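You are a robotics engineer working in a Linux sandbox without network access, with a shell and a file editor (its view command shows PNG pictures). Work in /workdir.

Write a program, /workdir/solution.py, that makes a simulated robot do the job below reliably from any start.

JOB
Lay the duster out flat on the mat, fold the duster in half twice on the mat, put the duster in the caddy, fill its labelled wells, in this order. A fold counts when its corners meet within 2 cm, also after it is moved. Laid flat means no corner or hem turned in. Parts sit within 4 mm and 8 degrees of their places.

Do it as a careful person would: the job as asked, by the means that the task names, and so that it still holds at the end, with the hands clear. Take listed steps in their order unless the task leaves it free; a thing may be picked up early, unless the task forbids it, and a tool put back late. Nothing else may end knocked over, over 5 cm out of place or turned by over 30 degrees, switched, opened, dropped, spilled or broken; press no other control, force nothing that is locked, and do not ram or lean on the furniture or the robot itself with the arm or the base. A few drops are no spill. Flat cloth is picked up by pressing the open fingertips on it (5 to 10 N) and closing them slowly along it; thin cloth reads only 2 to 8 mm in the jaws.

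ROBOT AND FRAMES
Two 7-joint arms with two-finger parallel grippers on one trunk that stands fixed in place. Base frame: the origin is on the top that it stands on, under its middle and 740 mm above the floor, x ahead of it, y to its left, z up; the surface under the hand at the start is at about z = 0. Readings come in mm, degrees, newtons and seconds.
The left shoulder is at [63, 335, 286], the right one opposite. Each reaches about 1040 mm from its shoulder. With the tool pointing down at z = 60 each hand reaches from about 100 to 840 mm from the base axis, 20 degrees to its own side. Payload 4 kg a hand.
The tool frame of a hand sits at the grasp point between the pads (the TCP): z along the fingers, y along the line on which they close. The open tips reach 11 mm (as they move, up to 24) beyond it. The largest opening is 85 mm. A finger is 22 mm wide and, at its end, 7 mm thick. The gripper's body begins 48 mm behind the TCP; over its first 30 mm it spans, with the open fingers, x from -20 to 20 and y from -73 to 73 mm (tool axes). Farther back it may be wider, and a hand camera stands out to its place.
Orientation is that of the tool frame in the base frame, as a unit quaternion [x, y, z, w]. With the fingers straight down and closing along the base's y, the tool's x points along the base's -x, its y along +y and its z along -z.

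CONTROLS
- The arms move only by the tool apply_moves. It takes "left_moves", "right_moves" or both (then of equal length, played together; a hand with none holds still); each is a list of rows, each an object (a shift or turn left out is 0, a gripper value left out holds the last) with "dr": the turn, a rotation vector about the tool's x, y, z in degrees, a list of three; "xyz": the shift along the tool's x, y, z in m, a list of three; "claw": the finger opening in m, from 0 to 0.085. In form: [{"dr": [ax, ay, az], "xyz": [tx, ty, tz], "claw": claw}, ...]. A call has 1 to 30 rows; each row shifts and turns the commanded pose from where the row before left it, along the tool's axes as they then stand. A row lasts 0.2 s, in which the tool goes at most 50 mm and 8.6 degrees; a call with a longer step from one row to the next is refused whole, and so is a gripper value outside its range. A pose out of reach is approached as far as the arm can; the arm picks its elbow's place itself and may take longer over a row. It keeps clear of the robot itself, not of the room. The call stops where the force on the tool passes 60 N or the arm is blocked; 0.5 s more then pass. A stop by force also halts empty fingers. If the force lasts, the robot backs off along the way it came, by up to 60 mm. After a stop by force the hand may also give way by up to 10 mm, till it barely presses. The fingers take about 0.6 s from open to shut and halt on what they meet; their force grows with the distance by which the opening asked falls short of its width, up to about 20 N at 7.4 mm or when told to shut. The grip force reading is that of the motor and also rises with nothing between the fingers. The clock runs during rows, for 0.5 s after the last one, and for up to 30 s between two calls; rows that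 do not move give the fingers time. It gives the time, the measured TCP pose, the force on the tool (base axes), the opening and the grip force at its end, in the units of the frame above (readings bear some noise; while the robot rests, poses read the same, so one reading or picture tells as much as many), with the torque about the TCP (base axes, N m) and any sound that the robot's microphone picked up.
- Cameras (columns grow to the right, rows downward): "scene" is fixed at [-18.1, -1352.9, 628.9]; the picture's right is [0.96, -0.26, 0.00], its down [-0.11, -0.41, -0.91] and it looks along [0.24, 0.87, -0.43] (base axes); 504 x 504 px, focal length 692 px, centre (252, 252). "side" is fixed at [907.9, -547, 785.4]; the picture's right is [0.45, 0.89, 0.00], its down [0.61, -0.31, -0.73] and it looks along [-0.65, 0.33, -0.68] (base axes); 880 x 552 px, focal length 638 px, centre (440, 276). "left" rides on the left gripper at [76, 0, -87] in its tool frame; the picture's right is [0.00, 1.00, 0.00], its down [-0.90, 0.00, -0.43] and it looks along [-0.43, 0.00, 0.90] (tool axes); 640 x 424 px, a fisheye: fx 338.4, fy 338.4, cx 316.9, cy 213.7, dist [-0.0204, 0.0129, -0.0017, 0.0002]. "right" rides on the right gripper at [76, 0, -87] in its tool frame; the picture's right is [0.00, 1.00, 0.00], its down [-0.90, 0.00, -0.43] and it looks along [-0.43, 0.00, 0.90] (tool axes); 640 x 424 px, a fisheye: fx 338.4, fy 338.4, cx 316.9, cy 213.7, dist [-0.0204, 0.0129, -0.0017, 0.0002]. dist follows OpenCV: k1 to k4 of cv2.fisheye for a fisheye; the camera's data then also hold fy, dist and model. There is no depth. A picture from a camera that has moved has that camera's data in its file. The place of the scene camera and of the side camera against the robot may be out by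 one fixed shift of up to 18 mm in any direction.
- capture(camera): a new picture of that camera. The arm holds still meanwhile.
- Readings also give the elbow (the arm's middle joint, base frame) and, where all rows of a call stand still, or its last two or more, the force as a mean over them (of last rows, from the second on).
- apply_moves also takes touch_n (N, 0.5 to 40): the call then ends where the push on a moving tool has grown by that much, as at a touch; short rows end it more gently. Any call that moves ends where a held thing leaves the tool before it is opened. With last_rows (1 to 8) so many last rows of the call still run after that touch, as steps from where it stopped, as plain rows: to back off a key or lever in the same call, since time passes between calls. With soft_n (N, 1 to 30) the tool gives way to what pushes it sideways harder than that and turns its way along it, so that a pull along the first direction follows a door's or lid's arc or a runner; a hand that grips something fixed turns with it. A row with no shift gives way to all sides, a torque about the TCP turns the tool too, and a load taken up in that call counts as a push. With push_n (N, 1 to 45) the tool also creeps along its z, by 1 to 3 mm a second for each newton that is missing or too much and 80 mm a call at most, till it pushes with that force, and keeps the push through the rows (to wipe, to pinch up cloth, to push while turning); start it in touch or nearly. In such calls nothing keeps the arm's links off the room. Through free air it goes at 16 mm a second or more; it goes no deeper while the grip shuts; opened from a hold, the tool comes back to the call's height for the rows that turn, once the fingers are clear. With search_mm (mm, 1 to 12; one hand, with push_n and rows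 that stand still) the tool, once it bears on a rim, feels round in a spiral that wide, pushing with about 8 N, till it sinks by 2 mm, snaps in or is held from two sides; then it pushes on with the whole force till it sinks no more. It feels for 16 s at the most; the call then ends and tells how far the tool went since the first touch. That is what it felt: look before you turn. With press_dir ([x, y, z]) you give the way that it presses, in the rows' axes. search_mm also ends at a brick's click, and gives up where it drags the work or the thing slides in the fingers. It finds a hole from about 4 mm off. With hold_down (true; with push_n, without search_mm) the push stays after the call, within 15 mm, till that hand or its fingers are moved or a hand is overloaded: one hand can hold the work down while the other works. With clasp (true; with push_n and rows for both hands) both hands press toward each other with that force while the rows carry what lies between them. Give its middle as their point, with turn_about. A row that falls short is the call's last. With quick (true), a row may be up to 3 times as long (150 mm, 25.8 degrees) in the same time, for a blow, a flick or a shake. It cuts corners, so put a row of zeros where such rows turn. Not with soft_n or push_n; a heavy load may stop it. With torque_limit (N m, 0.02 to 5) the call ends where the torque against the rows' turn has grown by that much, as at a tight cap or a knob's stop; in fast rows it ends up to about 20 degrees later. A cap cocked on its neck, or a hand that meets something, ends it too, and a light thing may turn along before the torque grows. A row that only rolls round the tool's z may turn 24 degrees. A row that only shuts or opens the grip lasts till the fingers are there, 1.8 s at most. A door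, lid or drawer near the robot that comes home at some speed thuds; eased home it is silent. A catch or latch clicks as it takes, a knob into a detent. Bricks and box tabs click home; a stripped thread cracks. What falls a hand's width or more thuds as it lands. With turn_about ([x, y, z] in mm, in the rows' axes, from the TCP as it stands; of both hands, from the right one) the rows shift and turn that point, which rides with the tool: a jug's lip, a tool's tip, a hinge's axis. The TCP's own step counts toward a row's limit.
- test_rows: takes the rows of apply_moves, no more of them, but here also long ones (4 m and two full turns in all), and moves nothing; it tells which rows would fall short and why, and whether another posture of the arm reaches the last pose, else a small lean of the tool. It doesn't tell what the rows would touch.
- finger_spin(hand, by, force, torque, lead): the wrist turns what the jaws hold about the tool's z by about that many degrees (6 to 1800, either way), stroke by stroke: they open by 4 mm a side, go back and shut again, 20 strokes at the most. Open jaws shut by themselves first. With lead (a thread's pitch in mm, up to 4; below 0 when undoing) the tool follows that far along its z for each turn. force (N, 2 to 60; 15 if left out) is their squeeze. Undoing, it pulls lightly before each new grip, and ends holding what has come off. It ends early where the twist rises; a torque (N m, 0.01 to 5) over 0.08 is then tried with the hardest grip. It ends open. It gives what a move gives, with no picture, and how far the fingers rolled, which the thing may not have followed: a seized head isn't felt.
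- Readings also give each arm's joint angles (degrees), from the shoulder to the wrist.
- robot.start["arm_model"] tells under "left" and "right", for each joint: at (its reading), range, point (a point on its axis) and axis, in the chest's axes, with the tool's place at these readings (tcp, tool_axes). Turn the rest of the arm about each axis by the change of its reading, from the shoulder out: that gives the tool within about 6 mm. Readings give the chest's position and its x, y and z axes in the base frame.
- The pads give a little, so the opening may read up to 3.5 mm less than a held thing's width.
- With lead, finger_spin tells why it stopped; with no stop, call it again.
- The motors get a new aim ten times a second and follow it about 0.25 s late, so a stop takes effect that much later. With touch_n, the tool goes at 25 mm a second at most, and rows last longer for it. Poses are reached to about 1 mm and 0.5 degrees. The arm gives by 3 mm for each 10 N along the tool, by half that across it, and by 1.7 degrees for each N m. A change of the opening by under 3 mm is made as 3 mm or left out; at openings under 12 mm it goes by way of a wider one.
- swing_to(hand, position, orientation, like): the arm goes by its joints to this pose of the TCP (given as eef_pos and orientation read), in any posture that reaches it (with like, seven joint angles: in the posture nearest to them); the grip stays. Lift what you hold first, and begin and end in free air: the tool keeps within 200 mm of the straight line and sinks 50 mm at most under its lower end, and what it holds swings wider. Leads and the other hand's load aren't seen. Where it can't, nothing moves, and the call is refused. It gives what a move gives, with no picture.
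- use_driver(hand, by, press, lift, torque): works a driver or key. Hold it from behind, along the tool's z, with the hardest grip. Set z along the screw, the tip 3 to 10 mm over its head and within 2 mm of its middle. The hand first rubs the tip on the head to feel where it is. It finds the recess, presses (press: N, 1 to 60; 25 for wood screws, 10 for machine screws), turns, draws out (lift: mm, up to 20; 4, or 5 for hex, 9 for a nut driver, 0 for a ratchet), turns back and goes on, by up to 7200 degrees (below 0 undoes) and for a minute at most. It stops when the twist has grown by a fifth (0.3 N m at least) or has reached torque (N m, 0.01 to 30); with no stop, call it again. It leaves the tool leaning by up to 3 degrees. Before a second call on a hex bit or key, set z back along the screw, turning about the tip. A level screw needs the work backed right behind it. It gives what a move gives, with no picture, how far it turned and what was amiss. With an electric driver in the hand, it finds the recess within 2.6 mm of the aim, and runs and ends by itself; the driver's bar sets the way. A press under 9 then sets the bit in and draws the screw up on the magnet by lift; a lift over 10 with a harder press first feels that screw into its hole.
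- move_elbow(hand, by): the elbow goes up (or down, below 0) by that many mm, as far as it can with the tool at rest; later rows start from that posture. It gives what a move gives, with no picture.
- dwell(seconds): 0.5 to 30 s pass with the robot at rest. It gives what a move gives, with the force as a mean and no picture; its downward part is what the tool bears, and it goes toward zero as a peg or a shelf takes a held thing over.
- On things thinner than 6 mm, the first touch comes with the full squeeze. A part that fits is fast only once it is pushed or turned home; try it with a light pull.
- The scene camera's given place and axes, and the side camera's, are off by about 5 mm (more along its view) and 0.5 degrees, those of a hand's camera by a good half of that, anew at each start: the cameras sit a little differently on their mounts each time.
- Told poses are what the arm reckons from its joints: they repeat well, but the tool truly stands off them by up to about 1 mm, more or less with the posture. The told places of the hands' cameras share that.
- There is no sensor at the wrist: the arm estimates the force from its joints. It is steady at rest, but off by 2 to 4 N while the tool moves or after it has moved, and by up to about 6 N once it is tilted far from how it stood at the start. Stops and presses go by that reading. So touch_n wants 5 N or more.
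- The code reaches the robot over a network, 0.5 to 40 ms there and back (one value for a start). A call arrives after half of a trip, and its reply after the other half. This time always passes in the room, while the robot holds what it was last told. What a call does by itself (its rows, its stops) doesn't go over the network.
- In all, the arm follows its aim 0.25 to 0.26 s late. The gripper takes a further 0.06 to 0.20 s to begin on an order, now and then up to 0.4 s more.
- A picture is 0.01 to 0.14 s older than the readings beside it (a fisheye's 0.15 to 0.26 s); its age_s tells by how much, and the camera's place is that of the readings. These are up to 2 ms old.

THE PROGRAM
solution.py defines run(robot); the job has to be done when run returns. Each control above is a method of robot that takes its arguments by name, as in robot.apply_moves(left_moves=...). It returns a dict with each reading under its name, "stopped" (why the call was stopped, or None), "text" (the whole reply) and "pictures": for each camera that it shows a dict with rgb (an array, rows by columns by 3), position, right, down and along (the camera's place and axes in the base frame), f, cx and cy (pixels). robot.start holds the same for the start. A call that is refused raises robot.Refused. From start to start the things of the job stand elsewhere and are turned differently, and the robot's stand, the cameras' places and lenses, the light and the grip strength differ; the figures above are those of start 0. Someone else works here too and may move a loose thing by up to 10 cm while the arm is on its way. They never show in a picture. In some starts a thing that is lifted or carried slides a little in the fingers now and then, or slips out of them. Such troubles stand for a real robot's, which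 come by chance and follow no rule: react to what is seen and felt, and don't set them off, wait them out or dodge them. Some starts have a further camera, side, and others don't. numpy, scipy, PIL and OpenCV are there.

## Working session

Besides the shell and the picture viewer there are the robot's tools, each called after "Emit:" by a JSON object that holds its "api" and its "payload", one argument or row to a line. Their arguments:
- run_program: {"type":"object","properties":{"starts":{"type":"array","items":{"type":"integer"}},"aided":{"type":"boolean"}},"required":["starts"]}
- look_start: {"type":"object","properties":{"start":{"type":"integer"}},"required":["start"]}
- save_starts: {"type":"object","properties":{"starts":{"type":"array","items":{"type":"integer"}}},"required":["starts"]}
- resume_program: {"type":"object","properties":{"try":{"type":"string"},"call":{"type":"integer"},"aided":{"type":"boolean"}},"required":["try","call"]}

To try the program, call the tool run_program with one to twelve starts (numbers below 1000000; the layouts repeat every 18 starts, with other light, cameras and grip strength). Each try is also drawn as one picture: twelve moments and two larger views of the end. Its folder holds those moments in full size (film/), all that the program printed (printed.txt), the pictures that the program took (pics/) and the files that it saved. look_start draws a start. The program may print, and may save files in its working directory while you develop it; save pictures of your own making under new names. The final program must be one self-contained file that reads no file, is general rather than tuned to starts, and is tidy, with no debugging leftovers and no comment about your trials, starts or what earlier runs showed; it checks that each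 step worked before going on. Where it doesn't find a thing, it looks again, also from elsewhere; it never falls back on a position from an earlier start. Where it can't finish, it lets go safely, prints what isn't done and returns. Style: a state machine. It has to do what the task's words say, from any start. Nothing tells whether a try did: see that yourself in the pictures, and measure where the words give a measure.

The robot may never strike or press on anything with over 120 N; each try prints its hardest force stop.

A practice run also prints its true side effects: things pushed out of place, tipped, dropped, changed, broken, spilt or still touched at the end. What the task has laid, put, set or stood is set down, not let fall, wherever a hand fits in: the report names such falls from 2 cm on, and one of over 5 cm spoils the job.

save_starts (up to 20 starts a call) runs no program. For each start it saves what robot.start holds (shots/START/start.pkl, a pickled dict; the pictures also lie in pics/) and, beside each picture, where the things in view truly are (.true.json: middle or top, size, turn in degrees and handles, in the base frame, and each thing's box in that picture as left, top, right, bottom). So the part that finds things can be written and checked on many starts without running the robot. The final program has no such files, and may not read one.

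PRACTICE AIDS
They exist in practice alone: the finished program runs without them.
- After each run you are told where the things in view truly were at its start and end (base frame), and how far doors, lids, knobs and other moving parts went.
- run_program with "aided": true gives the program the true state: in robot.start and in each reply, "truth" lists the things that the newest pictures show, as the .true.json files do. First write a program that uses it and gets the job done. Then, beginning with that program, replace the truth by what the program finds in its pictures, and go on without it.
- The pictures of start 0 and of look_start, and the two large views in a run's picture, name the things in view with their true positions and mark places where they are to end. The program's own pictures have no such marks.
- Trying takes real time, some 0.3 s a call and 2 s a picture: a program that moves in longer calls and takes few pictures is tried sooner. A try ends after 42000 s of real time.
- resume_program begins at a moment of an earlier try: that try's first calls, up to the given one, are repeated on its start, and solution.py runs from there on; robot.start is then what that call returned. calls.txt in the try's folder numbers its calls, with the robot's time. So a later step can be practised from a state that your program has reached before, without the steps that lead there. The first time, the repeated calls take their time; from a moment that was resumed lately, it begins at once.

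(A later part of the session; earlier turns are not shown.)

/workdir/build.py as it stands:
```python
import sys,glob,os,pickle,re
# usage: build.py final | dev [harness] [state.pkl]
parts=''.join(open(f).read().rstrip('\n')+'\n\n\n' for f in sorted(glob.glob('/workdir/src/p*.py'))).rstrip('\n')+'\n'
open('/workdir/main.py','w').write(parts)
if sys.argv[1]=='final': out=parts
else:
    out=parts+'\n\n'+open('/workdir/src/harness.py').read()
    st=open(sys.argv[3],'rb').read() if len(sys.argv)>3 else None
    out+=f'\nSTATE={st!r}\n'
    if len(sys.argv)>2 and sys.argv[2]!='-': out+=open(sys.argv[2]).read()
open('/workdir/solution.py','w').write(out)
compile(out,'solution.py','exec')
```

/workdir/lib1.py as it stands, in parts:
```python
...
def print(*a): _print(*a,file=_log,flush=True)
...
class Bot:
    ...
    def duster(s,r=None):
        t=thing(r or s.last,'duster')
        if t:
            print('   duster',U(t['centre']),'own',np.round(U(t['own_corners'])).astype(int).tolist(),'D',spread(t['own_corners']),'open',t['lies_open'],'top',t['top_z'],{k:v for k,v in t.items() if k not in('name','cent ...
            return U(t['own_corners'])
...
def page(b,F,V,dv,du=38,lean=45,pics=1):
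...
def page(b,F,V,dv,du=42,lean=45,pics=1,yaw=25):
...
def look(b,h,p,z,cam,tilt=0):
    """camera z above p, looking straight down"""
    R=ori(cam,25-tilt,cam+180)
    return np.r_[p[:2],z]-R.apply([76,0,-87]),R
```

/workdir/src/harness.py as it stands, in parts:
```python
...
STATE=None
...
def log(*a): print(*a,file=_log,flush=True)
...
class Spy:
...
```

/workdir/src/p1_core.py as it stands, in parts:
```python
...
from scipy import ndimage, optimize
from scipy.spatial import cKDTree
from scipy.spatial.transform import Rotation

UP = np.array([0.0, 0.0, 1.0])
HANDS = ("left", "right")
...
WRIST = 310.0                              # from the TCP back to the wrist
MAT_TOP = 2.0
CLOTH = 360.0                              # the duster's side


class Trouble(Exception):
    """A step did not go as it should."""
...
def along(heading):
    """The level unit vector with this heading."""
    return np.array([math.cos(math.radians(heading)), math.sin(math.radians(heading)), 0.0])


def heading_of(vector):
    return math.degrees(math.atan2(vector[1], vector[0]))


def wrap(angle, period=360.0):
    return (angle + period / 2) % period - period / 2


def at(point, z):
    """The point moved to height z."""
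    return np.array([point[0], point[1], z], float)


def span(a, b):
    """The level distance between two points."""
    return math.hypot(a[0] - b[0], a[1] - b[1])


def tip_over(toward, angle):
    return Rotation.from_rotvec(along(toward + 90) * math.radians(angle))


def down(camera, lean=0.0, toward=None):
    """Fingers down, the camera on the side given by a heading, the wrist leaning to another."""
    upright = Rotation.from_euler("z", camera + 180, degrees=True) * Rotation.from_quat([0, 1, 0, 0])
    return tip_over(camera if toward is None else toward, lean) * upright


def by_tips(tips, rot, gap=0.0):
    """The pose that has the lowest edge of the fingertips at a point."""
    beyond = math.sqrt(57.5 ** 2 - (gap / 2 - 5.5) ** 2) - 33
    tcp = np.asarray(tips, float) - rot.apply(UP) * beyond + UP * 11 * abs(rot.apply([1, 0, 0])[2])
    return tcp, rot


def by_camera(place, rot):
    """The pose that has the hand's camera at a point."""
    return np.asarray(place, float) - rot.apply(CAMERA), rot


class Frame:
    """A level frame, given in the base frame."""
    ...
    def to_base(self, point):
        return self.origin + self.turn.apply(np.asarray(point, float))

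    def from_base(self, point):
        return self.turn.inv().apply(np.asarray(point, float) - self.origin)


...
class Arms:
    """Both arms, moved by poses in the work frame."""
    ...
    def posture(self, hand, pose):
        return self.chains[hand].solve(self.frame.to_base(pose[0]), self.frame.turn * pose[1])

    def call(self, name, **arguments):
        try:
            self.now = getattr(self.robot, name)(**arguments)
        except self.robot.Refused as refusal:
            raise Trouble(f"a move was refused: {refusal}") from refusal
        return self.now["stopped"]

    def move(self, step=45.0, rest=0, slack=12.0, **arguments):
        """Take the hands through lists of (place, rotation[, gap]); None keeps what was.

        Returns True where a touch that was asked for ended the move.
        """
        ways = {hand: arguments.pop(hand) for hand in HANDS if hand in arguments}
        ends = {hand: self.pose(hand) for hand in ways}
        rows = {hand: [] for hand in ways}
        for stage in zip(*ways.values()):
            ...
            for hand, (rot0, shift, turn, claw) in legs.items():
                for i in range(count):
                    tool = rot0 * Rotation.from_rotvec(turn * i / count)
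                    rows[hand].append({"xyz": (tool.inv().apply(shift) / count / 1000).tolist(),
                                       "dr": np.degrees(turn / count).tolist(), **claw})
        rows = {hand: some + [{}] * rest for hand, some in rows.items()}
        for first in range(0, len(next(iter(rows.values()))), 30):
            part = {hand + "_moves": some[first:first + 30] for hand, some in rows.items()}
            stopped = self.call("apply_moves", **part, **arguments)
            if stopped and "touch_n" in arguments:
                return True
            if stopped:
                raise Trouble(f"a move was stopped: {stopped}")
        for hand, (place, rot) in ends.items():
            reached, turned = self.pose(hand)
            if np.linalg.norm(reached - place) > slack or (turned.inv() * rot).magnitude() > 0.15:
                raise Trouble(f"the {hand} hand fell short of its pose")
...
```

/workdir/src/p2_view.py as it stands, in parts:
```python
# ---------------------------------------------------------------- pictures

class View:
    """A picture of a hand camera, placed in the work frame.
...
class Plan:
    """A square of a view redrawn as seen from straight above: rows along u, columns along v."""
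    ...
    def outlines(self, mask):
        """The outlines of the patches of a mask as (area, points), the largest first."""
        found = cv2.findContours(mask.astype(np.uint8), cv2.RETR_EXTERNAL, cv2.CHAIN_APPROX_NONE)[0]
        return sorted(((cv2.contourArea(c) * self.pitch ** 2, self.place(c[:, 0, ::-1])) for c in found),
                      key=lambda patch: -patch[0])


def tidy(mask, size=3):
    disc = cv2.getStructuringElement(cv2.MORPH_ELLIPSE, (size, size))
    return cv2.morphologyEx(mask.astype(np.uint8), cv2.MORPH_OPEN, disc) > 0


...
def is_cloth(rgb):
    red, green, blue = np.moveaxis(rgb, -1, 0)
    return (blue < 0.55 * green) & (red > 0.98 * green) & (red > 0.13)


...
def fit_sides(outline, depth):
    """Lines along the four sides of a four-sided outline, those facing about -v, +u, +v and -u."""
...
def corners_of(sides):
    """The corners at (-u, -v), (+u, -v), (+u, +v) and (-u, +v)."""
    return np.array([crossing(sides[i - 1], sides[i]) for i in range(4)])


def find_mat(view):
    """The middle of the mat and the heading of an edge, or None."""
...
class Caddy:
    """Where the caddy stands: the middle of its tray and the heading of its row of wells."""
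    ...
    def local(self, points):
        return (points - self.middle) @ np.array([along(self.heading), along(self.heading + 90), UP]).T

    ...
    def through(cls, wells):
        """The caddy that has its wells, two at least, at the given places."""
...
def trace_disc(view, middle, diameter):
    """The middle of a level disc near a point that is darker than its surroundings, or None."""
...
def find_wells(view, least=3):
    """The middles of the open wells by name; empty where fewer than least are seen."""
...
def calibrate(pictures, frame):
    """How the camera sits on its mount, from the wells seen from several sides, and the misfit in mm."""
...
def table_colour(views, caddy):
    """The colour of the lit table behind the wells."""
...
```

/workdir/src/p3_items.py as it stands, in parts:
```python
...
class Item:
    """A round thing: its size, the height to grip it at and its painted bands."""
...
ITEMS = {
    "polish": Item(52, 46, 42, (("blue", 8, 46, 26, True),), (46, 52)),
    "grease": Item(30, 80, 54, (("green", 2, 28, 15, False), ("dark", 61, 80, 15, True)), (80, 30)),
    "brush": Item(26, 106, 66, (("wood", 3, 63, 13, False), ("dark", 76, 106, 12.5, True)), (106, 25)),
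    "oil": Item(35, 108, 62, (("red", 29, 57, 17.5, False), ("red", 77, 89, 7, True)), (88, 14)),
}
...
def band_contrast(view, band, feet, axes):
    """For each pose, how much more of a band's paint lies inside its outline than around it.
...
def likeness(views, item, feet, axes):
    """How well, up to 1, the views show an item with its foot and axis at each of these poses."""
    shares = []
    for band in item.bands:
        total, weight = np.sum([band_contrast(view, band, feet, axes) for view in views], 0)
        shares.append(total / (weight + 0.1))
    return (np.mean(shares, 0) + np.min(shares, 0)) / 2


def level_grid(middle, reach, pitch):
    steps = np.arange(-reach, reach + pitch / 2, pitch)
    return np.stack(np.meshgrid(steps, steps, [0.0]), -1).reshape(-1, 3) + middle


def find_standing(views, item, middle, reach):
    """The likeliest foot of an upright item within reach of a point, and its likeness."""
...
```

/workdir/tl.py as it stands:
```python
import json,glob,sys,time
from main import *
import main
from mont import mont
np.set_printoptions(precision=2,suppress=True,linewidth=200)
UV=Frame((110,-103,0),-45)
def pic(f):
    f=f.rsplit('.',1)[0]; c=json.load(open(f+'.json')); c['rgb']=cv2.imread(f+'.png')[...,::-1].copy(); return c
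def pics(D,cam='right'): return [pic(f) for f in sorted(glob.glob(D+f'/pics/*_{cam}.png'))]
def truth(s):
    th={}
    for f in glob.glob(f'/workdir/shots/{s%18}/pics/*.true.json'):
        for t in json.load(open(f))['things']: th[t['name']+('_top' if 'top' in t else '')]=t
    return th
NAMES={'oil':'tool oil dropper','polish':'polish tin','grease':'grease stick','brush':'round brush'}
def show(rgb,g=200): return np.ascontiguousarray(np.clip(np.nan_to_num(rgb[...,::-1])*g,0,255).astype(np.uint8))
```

View /workdir/v/a.png

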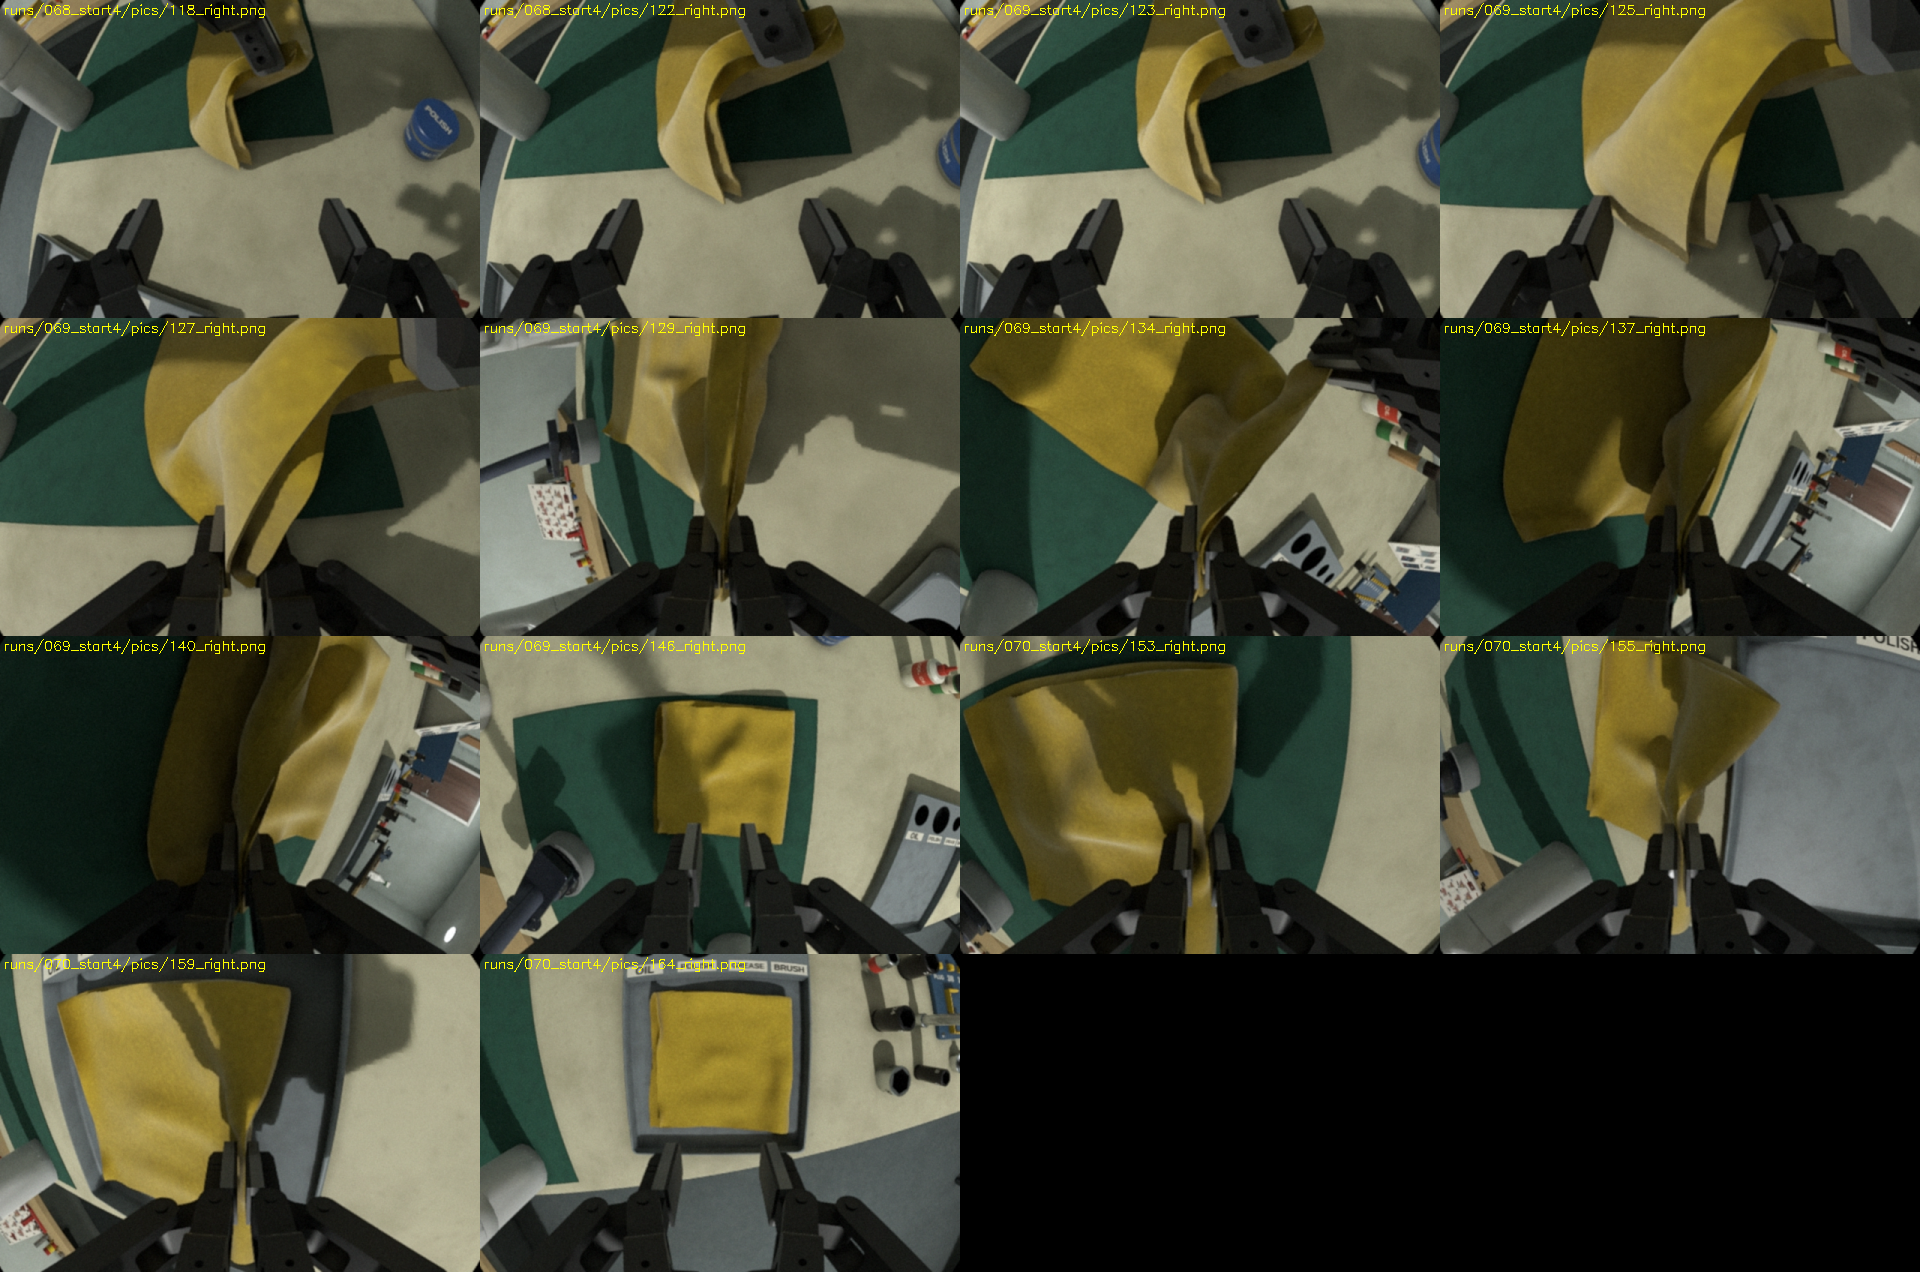

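```bash
cd /workdir; python - <<'E'
s=open('src/p1_core.py').read()
a=s.index('    def move(self')
s=s[:a]+'''    def between(self, hand, start, end):
        """The way from one pose to another, as a function of 0 to 1, rolling as the wrist allows."""
        (camera0, lean0), (camera1, lean1) = attitude(start[1]), attitude(end[1])
        out0, out1 = (heading_of(p - rot.apply(UP) * WRIST - self.foot(hand)) for p, rot in (start, end))
        roll = wrap(out1 - out0) + wrap(camera1 - out1) - wrap(camera0 - out0)
        if abs(wrap(roll)) < 60:
            roll = wrap(roll)

        def pose(share):
            camera = camera0 + roll * share
            lean = Rotation.from_euler("z", camera, degrees=True).apply(lean0 + (lean1 - lean0) * share)
            return start[0] + (end[0] - start[0]) * share, Rotation.from_rotvec(lean) * down(camera)
        return pose

    def move(self, step=45.0, rest=0, slack=12.0, **arguments):
        """Take the hands through lists of (place, rotation[, gap]); None keeps what was.

        Returns True where a touch that was asked for ended the move.
        """
        ways = {hand: arguments.pop(hand) for hand in HANDS if hand in arguments}
        ends = {hand: self.pose(hand) for hand in ways}
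        rows = {hand: [] for hand in ways}
        for stage in zip(*ways.values()):
            legs, count = {}, 1
            for hand, (place, rot, *gap) in zip(ways, stage):
                start = ends[hand]
                ends[hand] = (start[0] if place is None else np.asarray(place, float),
                              start[1] if rot is None else rot)
                leg = self.between(hand, start, ends[hand])
                rate = max((leg(s)[1].inv() * leg(s + 0.01)[1]).magnitude() for s in (0, 0.5, 0.99)) * 100
                count = max(count, math.ceil(np.linalg.norm(ends[hand][0] - start[0]) / step),
                            math.ceil(math.degrees(rate) / 8.2))
                legs[hand] = leg, {"claw": gap[0] / 1000} if gap else {}
            for hand, (leg, claw) in legs.items():
                poses = [leg(i / count) for i in range(count + 1)]
                rows[hand] += [{"xyz": (rot0.inv().apply(place1 - place0) / 1000).tolist(),
                                "dr": (rot0.inv() * rot1).as_rotvec(degrees=True).tolist(), **claw}
                               for (place0, rot0), (place1, rot1) in zip(poses, poses[1:])]
        rows = {hand: some + [{}] * rest for hand, some in rows.items()}
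        for first in range(0, len(next(iter(rows.values()))), 30):
            part = {hand + "_moves": some[first:first + 30] for hand, some in rows.items()}
            stopped = self.call("apply_moves", **part, **arguments)
            if stopped and "touch_n" in arguments and "touch" in stopped:
                return True
            if stopped:
                raise Trouble(f"a move was stopped: {stopped}")
        for hand, (place, rot) in ends.items():
            reached, turned = self.pose(hand)
            if np.linalg.norm(reached - place) > slack or (turned.inv() * rot).magnitude() > 0.15:
                raise Trouble(f"the {hand} hand fell short of its pose")
        return False

    def go(self, **arguments):
        """Like move, with one pose for a hand."""
        return self.move(**{key: [value] if key in HANDS else value for key, value in arguments.items()})

    def shift(self, **arguments):
        """Like go, with a shift for a hand."""
        return self.go(**{key: (self.place(key) + value, None) if key in HANDS else value
                          for key, value in arguments.items()})

    def jaws(self, **gaps):
        """Set the openings, and wait till the fingers stand."""
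        self.go(**{hand: (None, None, gap) for hand, gap in gaps.items()}, rest=1)
        self.await_fingers(gaps)

    def await_fingers(self, gaps):
        for _ in range(3):
            before = {hand: self.gap(hand) for hand in gaps}
            if all(abs(before[hand] - gap) < 4 for hand, gap in gaps.items()):
                break
            self.call("dwell", seconds=0.5)
            if all(abs(before[hand] - self.gap(hand)) < 0.5 for hand in gaps):
                break

    def pinch(self, hands, opening, push=6.0, inward=None):
        """Press the open fingertips on cloth and shut them slowly.

        With inward, the hand follows so that only the outer finger slides, in that direction.
        """
        gaps = [opening, *np.arange(opening - 5.5, 11.9, -5.5), 0.0]
        arguments = {}
        for hand in hands:
            to_tool = self.pose(hand)[1].inv()
            follow = np.zeros(3) if inward is None else to_tool.apply(inward) / 2000
            closing = [{"claw": gap / 1000, "xyz": (follow * (wider - gap)).tolist()}
                       for wider, gap in zip(gaps, gaps[1:])]
            arguments[hand + "_moves"] = [{}] * 3 + closing + [{}] * 3
            if len(hands) == 1:
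                arguments["press_dir"] = to_tool.apply(-UP).tolist()
        stopped = self.call("apply_moves", push_n=push, **arguments)
        if stopped:
            raise Trouble(f"a pinch was stopped: {stopped}")

    def swing(self, hand, pose):
        """Go to a pose by the joints, into the posture with the elbow up."""
        stopped = self.call("swing_to", hand=hand, position=self.frame.to_base(pose[0]).tolist(),
                            orientation=(self.frame.turn * pose[1]).as_quat().tolist(),
                            like=self.posture(hand, pose)[0].tolist())
        if stopped:
            raise Trouble(f"a swing was stopped: {stopped}")

    def raise_elbow(self, hand):
        """Bring an elbow that has sunk to one side back up, in free air."""
        if abs(self.now[hand + "_joint angles"][2]) > 22:
            self.swing(hand, self.pose(hand))

    def reaches(self, hand, pose):
        """Whether the arm has this pose well within its range."""
        chain = self.chains[hand]
        wrist = self.frame.to_base(pose[0] - pose[1].apply(UP) * WRIST)
        if not 262 < np.linalg.norm(wrist - chain.points[1]) < 722:
            return False
        angles, miss = self.posture(hand, pose)
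        room = np.minimum(angles - chain.limits[:, 0], chain.limits[:, 1] - angles)
        return miss < 3 and bool(np.all(room > [5, 5, 5, 2, 5, 8, 18]))
'''
s=s.replace('''def by_tips(''','''def attitude(rot):
    """The camera's heading, and the lean as a rotation vector in axes turned by that heading."""
    fingers = rot.apply(UP)
    lean = tip_over(heading_of(-fingers), math.degrees(math.atan2(span(fingers, UP), -fingers[2])))
    camera = heading_of((lean.inv() * rot).apply([1, 0, 0]))
    return camera, Rotation.from_euler("z", -camera, degrees=True).apply(lean.as_rotvec())


def by_tips(''')
open('src/p1_core.py','w').write(s)
s=open('src/p2_view.py').read()
s=s.replace("(blue < 0.55 * green) & (red > 0.98 * green) & (red > 0.13)","(blue < 0.8 * green - 0.02) & (red > 1.02 * green) & (red > 0.13)")
open('src/p2_view.py','w').write(s)
s=open('src/p3_items.py').read()
s=s.replace('Item(52, 46, 42,','Item(52, 46, 48,')
a=s.index('    shares = []'); b=s.index('def level_grid')
s=s[:a]+'''    def overall(shares):
        return (shares.mean(0) + shares.min(0)) / 2

    found = np.array([[band_contrast(view, band, feet, axes) for view in views] for band in item.bands])
    totals, weights = found[:, :, 0], found[:, :, 1]
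    return (overall(totals.sum(1) / (weights.sum(1) + 0.1)) + overall(totals / (weights + 0.1)).max(0)) / 2


'''+s[b:]
s+='''

# ---------------------------------------------------------------- room for the hand

def box_points(middle, half):
    axes = [np.linspace(-size, size, int(size / 5) + 2) for size in half]
    grid = np.stack(np.meshgrid(*axes), -1).reshape(-1, 3)
    return grid[np.isclose(np.abs(grid), half).any(1)] + middle


@functools.cache
def hand_points(gap):
    """Points on the outside of a hand, in its tool frame."""
    wrist = [at(along(angle) * 44, z) for angle in range(0, 360, 20) for z in range(-330, -90, 15)]
    fingers = [box_points([0, side * (gap / 2 + 5), -8], [11, 5, 31]) for side in (-1, 1)]
    return np.vstack([*fingers, wrist, box_points([0, 0, -42], [15, 40 + gap / 3, 10]),
                      box_points([0, 0, -76], [20, 64 + gap / 9, 26]), box_points([81, 0, -97], [25, 21, 20]),
                      box_points([58, 0, -128], [22, 8, 22]), box_points([56, 0, -195], [18, 47, 20])])


def item_points(item):
    """Points on the outside of an item that stands at the origin."""
    return np.array([at(along(angle) * item.width / 2, z) for angle in range(0, 360, 30)
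                     for z in np.linspace(0, item.height, 6)])


def room(points, posts, caddy, heap):
    """The least distance of points from upright posts (foot, radius, height), the caddy and the wall.

    heap is how high the duster rises in the caddy's tray.
    """
    def outside(level, above):
        return np.where((level > 0) & (above > 0), np.hypot(level, above), np.maximum(level, above)).min()

    heights = points[:, 2]
    gaps = [outside(np.linalg.norm((points - foot)[:, :2], axis=1) - radius, heights - height)
            for foot, radius, height in posts]
    in_tray = np.abs(caddy.local(points)[:, :2]).max(1) - Caddy.TRAY
    return min(*gaps, outside(caddy.distance(points), heights - Caddy.TOP), outside(in_tray, heights - heap),
               WALL - points[:, 1].max())
'''
open('src/p3_items.py','w').write(s)
s=open('src/p1_core.py').read()
s=s.replace("# the duster's side\n","# the duster's side\nWALL = 425.0                               # the hands stay at lower v than this\n").replace('from scipy.spatial import cKDTree\n','')
open('src/p1_core.py','w').write(s)
E
cat > src/p4_cloth.py <<'E'
# ---------------------------------------------------------------- the duster

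class Shape:
    """The duster's outline from above, with the four-sided figure that fits it best."""

    def __init__(self, area, outline):
        self.area, self.outline = area, outline
        self.corners = corners_of(fit_sides(outline, 45))
        self.middle = self.corners.mean(0)
        self.sides = np.linalg.norm(np.roll(self.corners, -1, 0) - self.corners, axis=1)
        self.missing = np.array([np.linalg.norm((outline - c)[:, :2], axis=1).min() for c in self.corners])

    def measures(self, length, width, tolerance):
        """Whether it is a whole rectangle of this size along u and v."""
        return (np.abs(self.sides - [length, width] * 2).max() < tolerance
                and self.area > 0.9 * length * width)


def cloth_mask(plan):
    mask = tidy(is_cloth(plan.rgb), 3)
    return cv2.morphologyEx(mask.astype(np.uint8), cv2.MORPH_CLOSE, np.ones((5, 5), np.uint8)) > 0


def find_cloth(view, middle, reach, z):
    """The shape of the duster, lying at about height z, or None."""
    plan = Plan(view, middle, reach, z)
    patches = plan.outlines(cloth_mask(plan))
    return Shape(*patches[0]) if patches and patches[0][0] > 6000 else None


def cloth_tip(view, middle, reach, z, heading):
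    """The point of the duster near a place that lies farthest toward a heading, or None."""
    plan = Plan(view, middle, reach, z, 0.7)
    patches = [points for area, points in plan.outlines(cloth_mask(plan)) if area > 200]
    if not patches:
        return None
    points = np.vstack(patches)
    tip = points[np.argmax(points @ along(heading))]
    return tip if np.abs(tip - middle)[:2].max() < reach - 3 else None


def across(roll, lean_u, lean_v=0.0):
    """Jaws closing along u and the camera toward +v, then leant toward +u and +v and rolled."""
    return tip_over(90, lean_v) * down(90, lean_u, 0) * Rotation.from_euler("z", -roll, degrees=True)


# The second fold turns the strip's end over like a page.  Each entry gives the fingertips' distance
# along u from the fold, their height, and the arguments of across.
PAGE = {
    "right": [(135, 45, 5, 50, 0), (105, 75, 15, 42, -5), (60, 105, 32, 18, -10), (0, 120, 40, -15, -10),
              (-65, 98, 30, -38, -8), (-112, 55, 20, -45, -5), (-143, 15, 12, -45, 0)],
    "left": [(135, 45, 0, -10, 0), (105, 70, 0, -12, 0), (62, 100, 0, -10, 0), (10, 115, 0, -5, 0),
             (-55, 95, 0, -5, 0), (-106, 55, 0, -5, 0), (-143, 15, 0, -5, 0)],
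}
PAGE_V = {"right": 18.0, "left": 132.0}        # each hand's distance from the hems


def page_poses(corner, first, last):
    """Both hands' poses on a part of the way over, given the hems' corner that lies still."""
    return {hand: [by_tips([corner[0] + CLOTH / 2 + u, corner[1] + PAGE_V[hand], z], across(*angles))
                   for u, z, *angles in PAGE[hand][first:last]] for hand in HANDS}


def side_by_side(middle, heading, distance, left, right):
    """Poses for the two hands' fingertips on a level line, the right one toward the heading."""
    half = along(heading) * distance / 2
    return by_tips(middle - half, left), by_tips(middle + half, right)


def both(pairs):
    """Pairs of poses as the arguments of a move."""
    return dict(zip(HANDS, map(list, zip(*pairs))))
E
cat > src/p5_job.py <<'E'
# ---------------------------------------------------------------- the job

HOVER = 155.0                                  # a TCP height at which a hand clears all the items
SPOTS = [np.array([u, v, 0.0]) for u in range(590, 330, -12) for v in (305, 320, 335)]


class Job:
    """The state machine.  Each state does one step, checks it and names the next state."""

    def __init__(self, robot):
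        self.arms = Arms(robot)
        self.mount = np.zeros(6)
        self.white = np.ones(3)
        self.caddy = None
        self.feet = {}              # where the items stand
        self.shape = None           # the duster as last seen
        self.stage = 0              # steps done with the duster: laid flat, folded, folded again, put in
        self.filled = []

    def run(self, state="survey"):
        while state != "done":
            state = getattr(self, state)()

    # ---- looking

    def picture(self):
        return self.arms.robot.capture(camera="right")["pictures"]["right"]

    def view(self, picture=None):
        return View(picture or self.picture(), self.arms.frame, self.mount, self.white)

    def view_from(self, *poses, **others):
        """Take the right hand, open, through the poses and look."""
        self.arms.move(right=[(*pose, 85) for pose in poses], rest=1, **others)
        return self.view()

    def overhead(self, middle, height):
        """The pose from which the picture is centred on a place and the fingers hide little."""
        return by_camera(at(middle, height), down(90, -13))

    def survey(self):
        """Find the caddy, check the camera against its wells, and find the mat and the items."""
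        arms = self.arms
        pictures = [arms.robot.start["pictures"]["right"]]
        wells = find_wells(self.view(pictures[0]))
        if not wells:
            raise Trouble("the caddy was not found")
        caddy = Caddy.through(wells)
        row = caddy.place(0, Caddy.ROW)
        out = heading_of(row - arms.foot("right"))
        ahead = out + wrap(caddy.heading - out, 180)
        aside = heading_of(arms.place("left") - arms.foot("left")) - 8
        arms.go(left=(at(arms.foot("left") + along(aside) * 300, 330), down(aside)),
                right=(at(row, 150), down(ahead - 90)), rest=1)
        pictures.append(self.picture())
        for turn, height in ((10, 300), (90, 150)):
            pictures.append(self.view_from((at(row, height), down(ahead + turn))).picture)
        self.mount, misfit = calibrate(pictures, arms.frame)
        if misfit > 0.8:
            raise Trouble("the pictures of the wells do not agree")
        caddy = Caddy.through(find_wells(self.view(pictures[-1])))
        self.white = table_colour([self.view(picture) for picture in pictures[1:]], caddy)

        arms.raise_elbow("right")
        toward = heading_of(caddy.middle)
        lookout = along(toward) * 270 + along(toward + 90) * 60
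        view = self.view_from(by_camera(at(lookout, 470), down(toward + 90, -13)))
        mat = find_mat(view)
        if mat is None:
            raise Trouble("the mat was not found")
        toward = heading_of(caddy.middle - mat[0])
        arms.frame = Frame(mat[0], toward + wrap(mat[1] - toward, 90))
        self.caddy = Caddy.through(find_wells(self.view(pictures[-1])))
        arms.raise_elbow("left")
        self.find_items([self.view(pictures[2]), self.view(view.picture)])
        return "clear_way"

    def find_items(self, views):
        views.append(self.view_from(by_camera([470, 0, 340], down(10, 8))))
        for name, item in ITEMS.items():
            foot, score = find_standing(views, item, np.array([330.0, 40, 0]), 320)
            if score < 0.3:
                raise Trouble(f"the {name} was not found")
            self.feet[name] = foot

    # ---- moving the items

    def posts(self, but):
        """The upright things that the hand has to keep clear of."""
        items = [(foot, ITEMS[name].width / 2, ITEMS[name].height + 4)
                 for name, foot in self.feet.items() if name != but]
        return items + [(self.arms.foot("right"), 55, 340), (self.arms.frame.from_base([0, 0, 0]), 80, 900)]

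    def room_at(self, pose, name, gap, load=None):
        """How much room the right hand has at a pose, with the points of a load in its tool frame."""
        points = hand_points(round(gap)) if load is None else np.vstack([hand_points(round(gap)), load])
        return room(pose[0] + pose[1].apply(points), self.posts(name), self.caddy, 58 if self.stage == 0 else 28)

    def best_pose(self, name, place, choices):
        """The reachable pose at a place with room for the open hand, from (cost, rotation) choices."""
        rooms = [self.room_at((place, rot), name, ITEMS[name].width + 20) for _, rot in choices]
        for space, (_, rot) in sorted(zip(rooms, choices), key=lambda c: c[1][0] - min(c[0], 22)):
            if space > 3 and all(self.arms.reaches("right", (p, rot)) for p in (place, at(place, HOVER))):
                return place, rot
        return None

    def grasp_pose(self, name):
        foot = self.feet[name]
        out = heading_of(foot - self.arms.foot("right"))
        choices = [(0.12 * lean + 0.02 * abs(turn), down(out + turn, lean))
                   for lean in (0, 10, 20, 28, 36) for turn in range(-135, 136, 15)]
        return self.best_pose(name, at(foot, min(ITEMS[name].grip, ITEMS[name].height - 8)), choices)

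    def spot_pose(self, name, grasp):
        """A pose in which the item, held as in grasp, stands on the free bench behind the caddy."""
        lean = math.degrees(attitude(grasp[1])[1][1])
        camera = attitude(grasp[1])[0]
        for spot in SPOTS:
            others = [span(spot, foot) for other, foot in self.feet.items() if other != name]
            if min(others) > 70 and self.caddy.distance(spot) > 75:
                choices = [(0.02 * abs(heading - camera), down(heading, lean)) for heading in range(-90, 200, 15)]
                pose = self.best_pose(name, at(spot, grasp[0][2]), choices)
                if pose:
                    return pose
        raise Trouble(f"there is no free place for the {name}")

    def take(self, name, pose):
        arms, item = self.arms, ITEMS[name]
        arms.move(right=[(at(pose[0], HOVER), pose[1], item.width + 20), pose], step=35)
        arms.go(right=(None, None, 0), rest=1)
        if abs(arms.gap("right") - item.width) > 5:
            raise Trouble(f"the {name} is not in the hand")

    def carry(self, name, end):
        """Carry the held item to above a pose, as low as the things on the way allow."""
        arms, item = self.arms, ITEMS[name]
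        start = arms.pose("right")
        load = start[1].inv().apply(item_points(item) - UP * start[0][2])
        base = max(start[0][2] + 14, end[0][2])
        for lift, bend in itertools.product((0, 28, 60, 110), (0, 1)):
            way = [(at(place, base + lift), rot) for place, rot in (start, end)]
            if bend:
                way.insert(1, (at([start[0][0], end[0][1] - 20], base + lift),
                               arms.between("right", *way)(0.6)[1]))
            poses = [arms.between("right", *leg)(share) for leg in zip(way, way[1:])
                     for share in np.linspace(0, 1, 12)]
            rooms = [self.room_at(pose, name, item.width, load) for pose in poses]
            if min(rooms) >= min(12, rooms[0], rooms[-1]):
                break
        arms.move(right=way + [(at(end[0], base), end[1])], step=35, rest=1)
        if abs(arms.gap("right") - item.width) > 5:
            raise Trouble(f"the {name} has left the hand")

    def let_go(self, name):
        arms = self.arms
        arms.go(right=(None, None, ITEMS[name].width + 18), rest=1)
        arms.go(right=(at(arms.place("right"), HOVER), None), step=35)

    def clear_way(self):
        """Stand one item that is in the duster's way behind the caddy."""
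        arms = self.arms
        waiting = [name for name, foot in self.feet.items() if foot[1] < 285 or foot[0] < 320]
        if not waiting:
            return "spread"
        for name in sorted(waiting, key=lambda name: -self.feet[name][1]):
            grasp = self.grasp_pose(name)
            if grasp:
                break
        else:
            raise Trouble("no item can be reached")
        arms.go(right=(at(grasp[0], HOVER), grasp[1], 85), rest=1)
        arms.raise_elbow("right")
        foot, score = find_standing([self.view()], ITEMS[name], self.feet[name], 130)
        if score < 0.3:
            self.find_items([self.view_from(self.overhead([130, 60], 470))])
            return "clear_way"
        moved, self.feet[name] = span(foot, self.feet[name]), foot
        if moved > 8:
            return "clear_way"
        grasp = at(foot, grasp[0][2]), grasp[1]
        spot = self.spot_pose(name, grasp)
        self.take(name, grasp)
        self.carry(name, spot)
        arms.shift(right=-UP * 24, step=4, touch_n=6)
        self.let_go(name)
        self.feet[name] = at(spot[0], 0)
        return "clear_way"

    # ---- the duster

    def holding(self, *hands):
        for hand in hands:
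            if self.arms.gap(hand) < 0.7:
                raise Trouble(f"the {hand} hand has no cloth")

    def tray_corners(self):
        """Look into the tray; give the duster's two corners on the mat's side in the tray's frame."""
        caddy = self.caddy
        view = self.view_from(by_camera(caddy.place(-20, 30, 300), down(caddy.heading + 25, -8)))
        wells = find_wells(view, 2)
        if not wells:
            raise Trouble("the caddy was not found")
        caddy = self.caddy = Caddy.through(wells)
        tips = [cloth_tip(view, caddy.place(-85, side * 85), 62, 8, caddy.heading + side * 135) for side in (1, -1)]
        if any(tip is None for tip in tips):
            raise Trouble("the duster's corners were not found")
        return [caddy.local(tip) for tip in tips]

    def spread(self):
        """Lift the duster out by two neighbouring corners and draw it down flat onto the mat."""
        arms = self.arms
        left, right = self.tray_corners()
        caddy = self.caddy
        place = caddy.place(max(right[0] + 18, -92), max(right[1] + 22, -85), 8)
        rot = down(caddy.heading + 20, 10, caddy.heading)
        arms.move(right=[(*by_tips(place + UP * 60, rot, 24), 24), by_tips(place, rot, 24)])
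        arms.pinch(["right"], 24, 7)
        self.holding("right")
        place = caddy.place(max(left[0] + 12, -93), min(left[1] - 15, 88), 8)
        rot = next((rot for rot in (down(caddy.heading, -lean) for lean in range(14, 36, 4))
                    if arms.reaches("left", (at(place, 100), rot))), down(caddy.heading, -34))
        arms.move(left=[(place + [-110, 50, 200], rot, 26), by_tips(place + UP * 60, rot, 26), by_tips(place, rot, 26)])
        arms.pinch(["left"], 26, 7)
        self.holding(*HANDS)

        arms.shift(left=UP * 75, right=UP * 75, step=25)
        level = (arms.place("left") + arms.place("right"))[1] / 2
        arms.move(step=30, rest=5, **both([
            side_by_side([370, 0.7 * level + 15, 206], -90, 220, down(0, -22), down(20, 10, 0)),
            side_by_side([345, 0.3 * level + 50, 336], -90, 270, down(0, -26), down(22)),
            side_by_side([330, 75, 396], -90, 293, down(-10, 28, 175), down(25, 5, 90))]))
        self.holding(*HANDS)
        arms.move(step=25, **both([
            side_by_side([330, 75, 341], -90, 293, down(-10, 26, 175), down(25, 5, 90)),
            side_by_side([280, 72, 296], -90, 297, down(-10, 22, 175), down(28, 12, 100)),
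            side_by_side([95, 65, 146], -90, 300, down(-15, 10, 180), down(35, 25, 100))]))
        self.holding(*HANDS)
        arms.move(step=20, **both([side_by_side([-62, 50, 12], -90, 295, down(-20, 5, 90), down(40, 20, 150))]))
        arms.jaws(left=35, right=35)
        arms.shift(left=[10, 10, 120], right=[10, -5, 120])
        self.shape = self.see_cloth([90, 45], 480)
        if not self.shape.measures(CLOTH, CLOTH, 20):
            raise Trouble("the duster does not lie flat")
        self.stage = 1
        return "fold_once"

    def see_cloth(self, middle, height):
        """Take the left hand aside and look down on the duster."""
        view = self.view_from(self.overhead(middle, height), left=[([-70, 270, 300], down(0), 85)])
        self.arms.raise_elbow("left")
        self.arms.raise_elbow("right")
        shape = find_cloth(view, at(middle, 0), 300, MAT_TOP + 3)
        if shape is None:
            raise Trouble("the duster was not found")
        return shape

    def fold_once(self):
        """Lift the duster by the ends of its middle line and lay the two halves down together."""
        arms, corners = self.arms, self.shape.corners
        ends = (corners[0] + corners[3]) / 2, (corners[1] + corners[2]) / 2
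        middle, heading, distance = sum(ends) / 2, heading_of(ends[1] - ends[0]), span(*ends) - 56
        rot = down(heading)
        places = [middle + along(heading) * side * distance / 2 for side in (-1, 1)]
        arms.go(right=(at(places[1], 170), rot, 36), left=(at(places[0] + [15, 60, 0], 190), rot, 36))
        arms.go(**{hand: by_tips(at(place, 6), rot, 36) for hand, place in zip(HANDS, places)})
        arms.pinch(HANDS, 36)
        self.holding(*HANDS)

        def line(*places):
            return both(side_by_side(place, 0, distance - 2, down(0), down(0)) for place in np.array(places, float))

        arms.move(step=25, rest=4, **line((100, middle[1], 100), (105, middle[1], 195)))
        self.holding(*HANDS)
        arms.move(step=20, **line((105, 15, 195), (105, 20, 170), (105, 60, 150), (105, 90, 120),
                                  (105, 150, 65), (105, 208, 12)))
        arms.jaws(left=36, right=36)
        arms.shift(left=UP * 90, right=UP * 90)
        self.shape = self.see_cloth([105, 135], 330)
        if not self.shape.measures(CLOTH, CLOTH / 2 - 6, 18):
            raise Trouble("the first fold is not even")
        self.stage = 2
        return "fold_twice"

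    def fold_twice(self):
        """Hold the strip's near end by both corners and turn it over onto the far end."""
        arms, corners = self.arms, self.shape.corners
        spine = at(corners[2], 0)
        outward = heading_of(corners[2] + corners[1] - corners[3] - corners[0])
        rot = down(88 + outward, 8, outward)
        place = spine - along(outward) * 8 - along(outward + 90) * 20
        arms.move(right=[([380, 90, 230], down(120, 25, 15)), (spine + [70, -72, 150], down(175, 50, 15))],
                  left=[([60, 240, 230], down(40), 44), (*by_tips(place + [-30, 0, 110], rot, 44), 44)])
        arms.move(left=[by_tips(place + UP * 60, rot, 44), by_tips(place + UP * 12, rot, 44)])
        arms.pinch(["left"], 44, inward=-along(outward))
        self.holding("left")
        arms.go(left=by_tips(spine + [-44, -37, 118], down(88, 25, 215)), step=20)
        arms.go(right=(spine + [18, -72, 80], down(175, 50, 15), 80), step=20, rest=1)
        self.holding("left")
        tip = cloth_tip(self.view(), spine + [-14, -84, 0], 60, 6, 0)
        if tip is None:
            raise Trouble("the hanging corner was not found")
        rot = down(175, 50, 5)
        arms.move(right=[(at(tip + [22, 4, 0], 65), rot, 70), (at(tip + [-14, -4, 0], 33), rot)], step=15)
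        arms.jaws(right=0)
        self.holding(*HANDS)

        corner = np.array([5.0, 67.0, 0.0])
        poses = page_poses(corner, 0, 1)
        arms.move(right=[([285, 105, 45], down(130, 50, 0)), *poses["right"]],
                  left=[by_tips([270, 200, 90], across(0, -22)), *poses["left"]], step=20)
        corner += [15, -8, 0]
        for first, last in ((1, 4), (4, 6)):
            arms.move(**page_poses(corner, first, last), step=20, rest=1)
            self.holding(*HANDS)
            seen = cloth_tip(self.view(), corner, 45, 8, -140)
            corner = corner if seen is None else at(seen, 0)
        arms.move(**page_poses(corner, 6, 7), step=20)
        arms.jaws(left=24, right=20)
        arms.shift(left=[-48, 3, 8], right=[-45, 0, 18], step=15)
        arms.shift(left=[0, 30, 90], right=[0, -20, 50])
        self.shape = self.see_cloth([105, 135], 300)
        if not self.shape.measures(CLOTH / 2 - 4, CLOTH / 2 - 6, 18):
            raise Trouble("the second fold is not even")
        self.stage = 3
        return "put_in"

    def put_in(self):
        """Take the folded duster by the middle of its fold and draw it into the tray."""
        arms, corners = self.arms, self.shape.corners
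        wells = find_wells(self.view_from(self.overhead(self.caddy.place(-90, 130), 300)))
        if not wells:
            raise Trouble("the caddy was not found")
        caddy = self.caddy = Caddy.through(wells)
        outward = heading_of(corners[2] - corners[1]) - 90
        place = at((corners[1] + corners[2]) / 2 - along(outward) * 8, 0)
        rot = down(outward + 90, 12, outward)
        arms.move(right=[(*by_tips(place + UP * 70, rot, 48), 48), by_tips(place + UP * 14, rot, 48)])
        arms.pinch(["right"], 48, inward=-along(outward))
        self.holding("right")

        def over_tray(ahead, left, z, lean):
            return by_tips(caddy.place(ahead, left, z), down(caddy.heading + 90, lean, caddy.heading))

        side = np.clip(caddy.local(place)[1] * 0.33, -60, 60)
        turn = np.clip(heading_of(caddy.place(-190, side) - place) / 3, -15, 15)
        arms.move(right=[by_tips(at(arms.place("right") + along(turn * 2.2) * 54, 50), down(90 + turn, 15, turn)),
                         over_tray(-190, side, 70, 20), over_tray(-130, side / 12, 80, 25),
                         over_tray(-40, 0, 75, 25), over_tray(30, 0, 55, 25), over_tray(72, 0, 22, 25)], step=20)
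        self.holding("right")
        arms.jaws(right=25)
        arms.shift(right=along(caddy.heading) * 15 + UP * 80)
        view = self.view_from(self.overhead(caddy.place(0, 40), 330))
        self.shape = find_cloth(view, caddy.middle, 250, 10)
        if self.shape is None or np.abs(caddy.local(self.shape.outline)[:, :2]).max() > Caddy.TRAY + 3:
            raise Trouble("the duster is not in the tray")
        self.stage = 4
        return "fill"

    # ---- the wells

    def fill(self):
        """Stand the next item in its well."""
        arms, caddy = self.arms, self.caddy
        waiting = [name for name in ITEMS if name not in self.filled]
        if not waiting:
            return "done"
        name = waiting[0]
        item = ITEMS[name]
        choices = [(0.03 * abs(turn), down(caddy.heading + turn)) for turn in range(-75, 196, 15)]
        grasp = self.best_pose(name, at(self.feet[name], item.grip), choices)
        if grasp is None:
            raise Trouble(f"the {name} cannot be reached")
        view = self.view_from(by_camera(at(self.feet[name], HOVER + 87), grasp[1]))
        top = trace_disc(view, at(self.feet[name], item.disc[0]), item.disc[1])
        if top is None:
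            raise Trouble(f"the {name} was not found")
        above = at(top, HOVER), grasp[1]
        arms.go(right=(*above, item.width + 20))
        self.take(name, (at(top, item.grip), grasp[1]))
        place, rot = arms.pose("right")
        offset = (top - place) @ rot.apply([1, 0, 0])

        rot = down(caddy.heading)
        self.carry(name, (at(caddy.well(name) + along(caddy.heading + 90) * 62, item.grip + 40), rot))
        well = trace_disc(self.view(), caddy.well(name), Caddy.WELLS[name][1])
        if well is None:
            raise Trouble(f"the well for the {name} was not found")
        aim = well - rot.apply([offset, 0, 0])
        arms.go(right=(at(aim, item.grip + 40), rot), step=25)
        arms.go(right=(at(aim, item.grip + 33), rot))
        arms.go(right=(at(aim, item.grip - 3), rot), step=4, touch_n=6)
        if arms.place("right")[2] > item.grip + 14:
            arms.call("apply_moves", right_moves=[{}] * 3, push_n=8, search_mm=5)
        if arms.place("right")[2] > item.grip + 14:
            raise Trouble(f"the {name} does not go into its well")
        self.let_go(name)
        self.feet[name] = at(well, 0)
        self.filled.append(name)
        return "fill"


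def run(robot):
    Job(robot).run()
E
cat >> src/harness.py <<'E'
STOP=None; FIRST=None
def _wrap(name):
    f=globals()[name]
    def g(*a,**k):
        r=f(*a,**k)
        if name=='find_cloth' and r is not None: log('   cloth',np.round(r.corners[:,:2]).astype(int).tolist(),'sides',r.sides,'area',round(r.area/360**2,3),'miss',r.missing)
        elif name=='find_standing': log('   standing',a[1].width,r[0],round(r[1],2))
        elif name=='trace_disc':
            if sys._getframe(1).f_code.co_name not in('<dictcomp>','trace_wells'): log('   disc',a[1],r)
        else: log('  ',name,r)
        return r
    globals()[name]=g
import sys
for _n in('find_cloth','cloth_tip','find_standing','trace_disc','calibrate','find_mat'): _wrap(_n)
def _dump(job):
    d={k:v for k,v in job.__dict__.items() if k not in('arms',)}
    def pl(v): return ('obj',type(v).__name__,v.__dict__) if type(v).__name__ in('Caddy','Shape') else v
    return {k:pl(v) for k,v in d.items()},job.arms.frame.__dict__,job.model
def make(robot):
    robot=Spy(robot); state='survey'
    if STATE:
        state,n,(d,fr,model)=pickle.loads(STATE); robot.start.update(model); robot.n=n
    job=Job(robot); job.model={k:robot.start[k] for k in('arm_model','chest position')}
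    if STATE:
        for k,v in d.items():
            if isinstance(v,tuple) and v and isinstance(v[0],str) and v[0]=='obj': o=object.__new__(globals()[v[1]]); o.__dict__=v[2]; v=o
            setattr(job,k,v)
        job.arms.frame.__dict__=fr
    for nm in [n for n in STATES if hasattr(job,n)]:
        def w(f=getattr(job,nm),nm=nm):
            log(f'== {nm} after call {robot.n} rt={time.time()-T0:.0f} cpu={time.process_time():.0f}')
            d=_dump(job); d=({k:v for k,v in d[0].items() if not callable(v)},)+d[1:]
            pickle.dump((nm,robot.n,d),open(f'state_{robot.n:03d}_{nm}.pkl','wb'))
            if nm==STOP: return 'done'
            try: return f()
            except Trouble as t:
                log('!! TROUBLE',t)
                for c in ('side','right'):
                    if SNAP and c in CAMS: robot.capture(camera=c)
                raise
        setattr(job,nm,w)
    return job,FIRST or state
SNAP=True; CAMS=['right']
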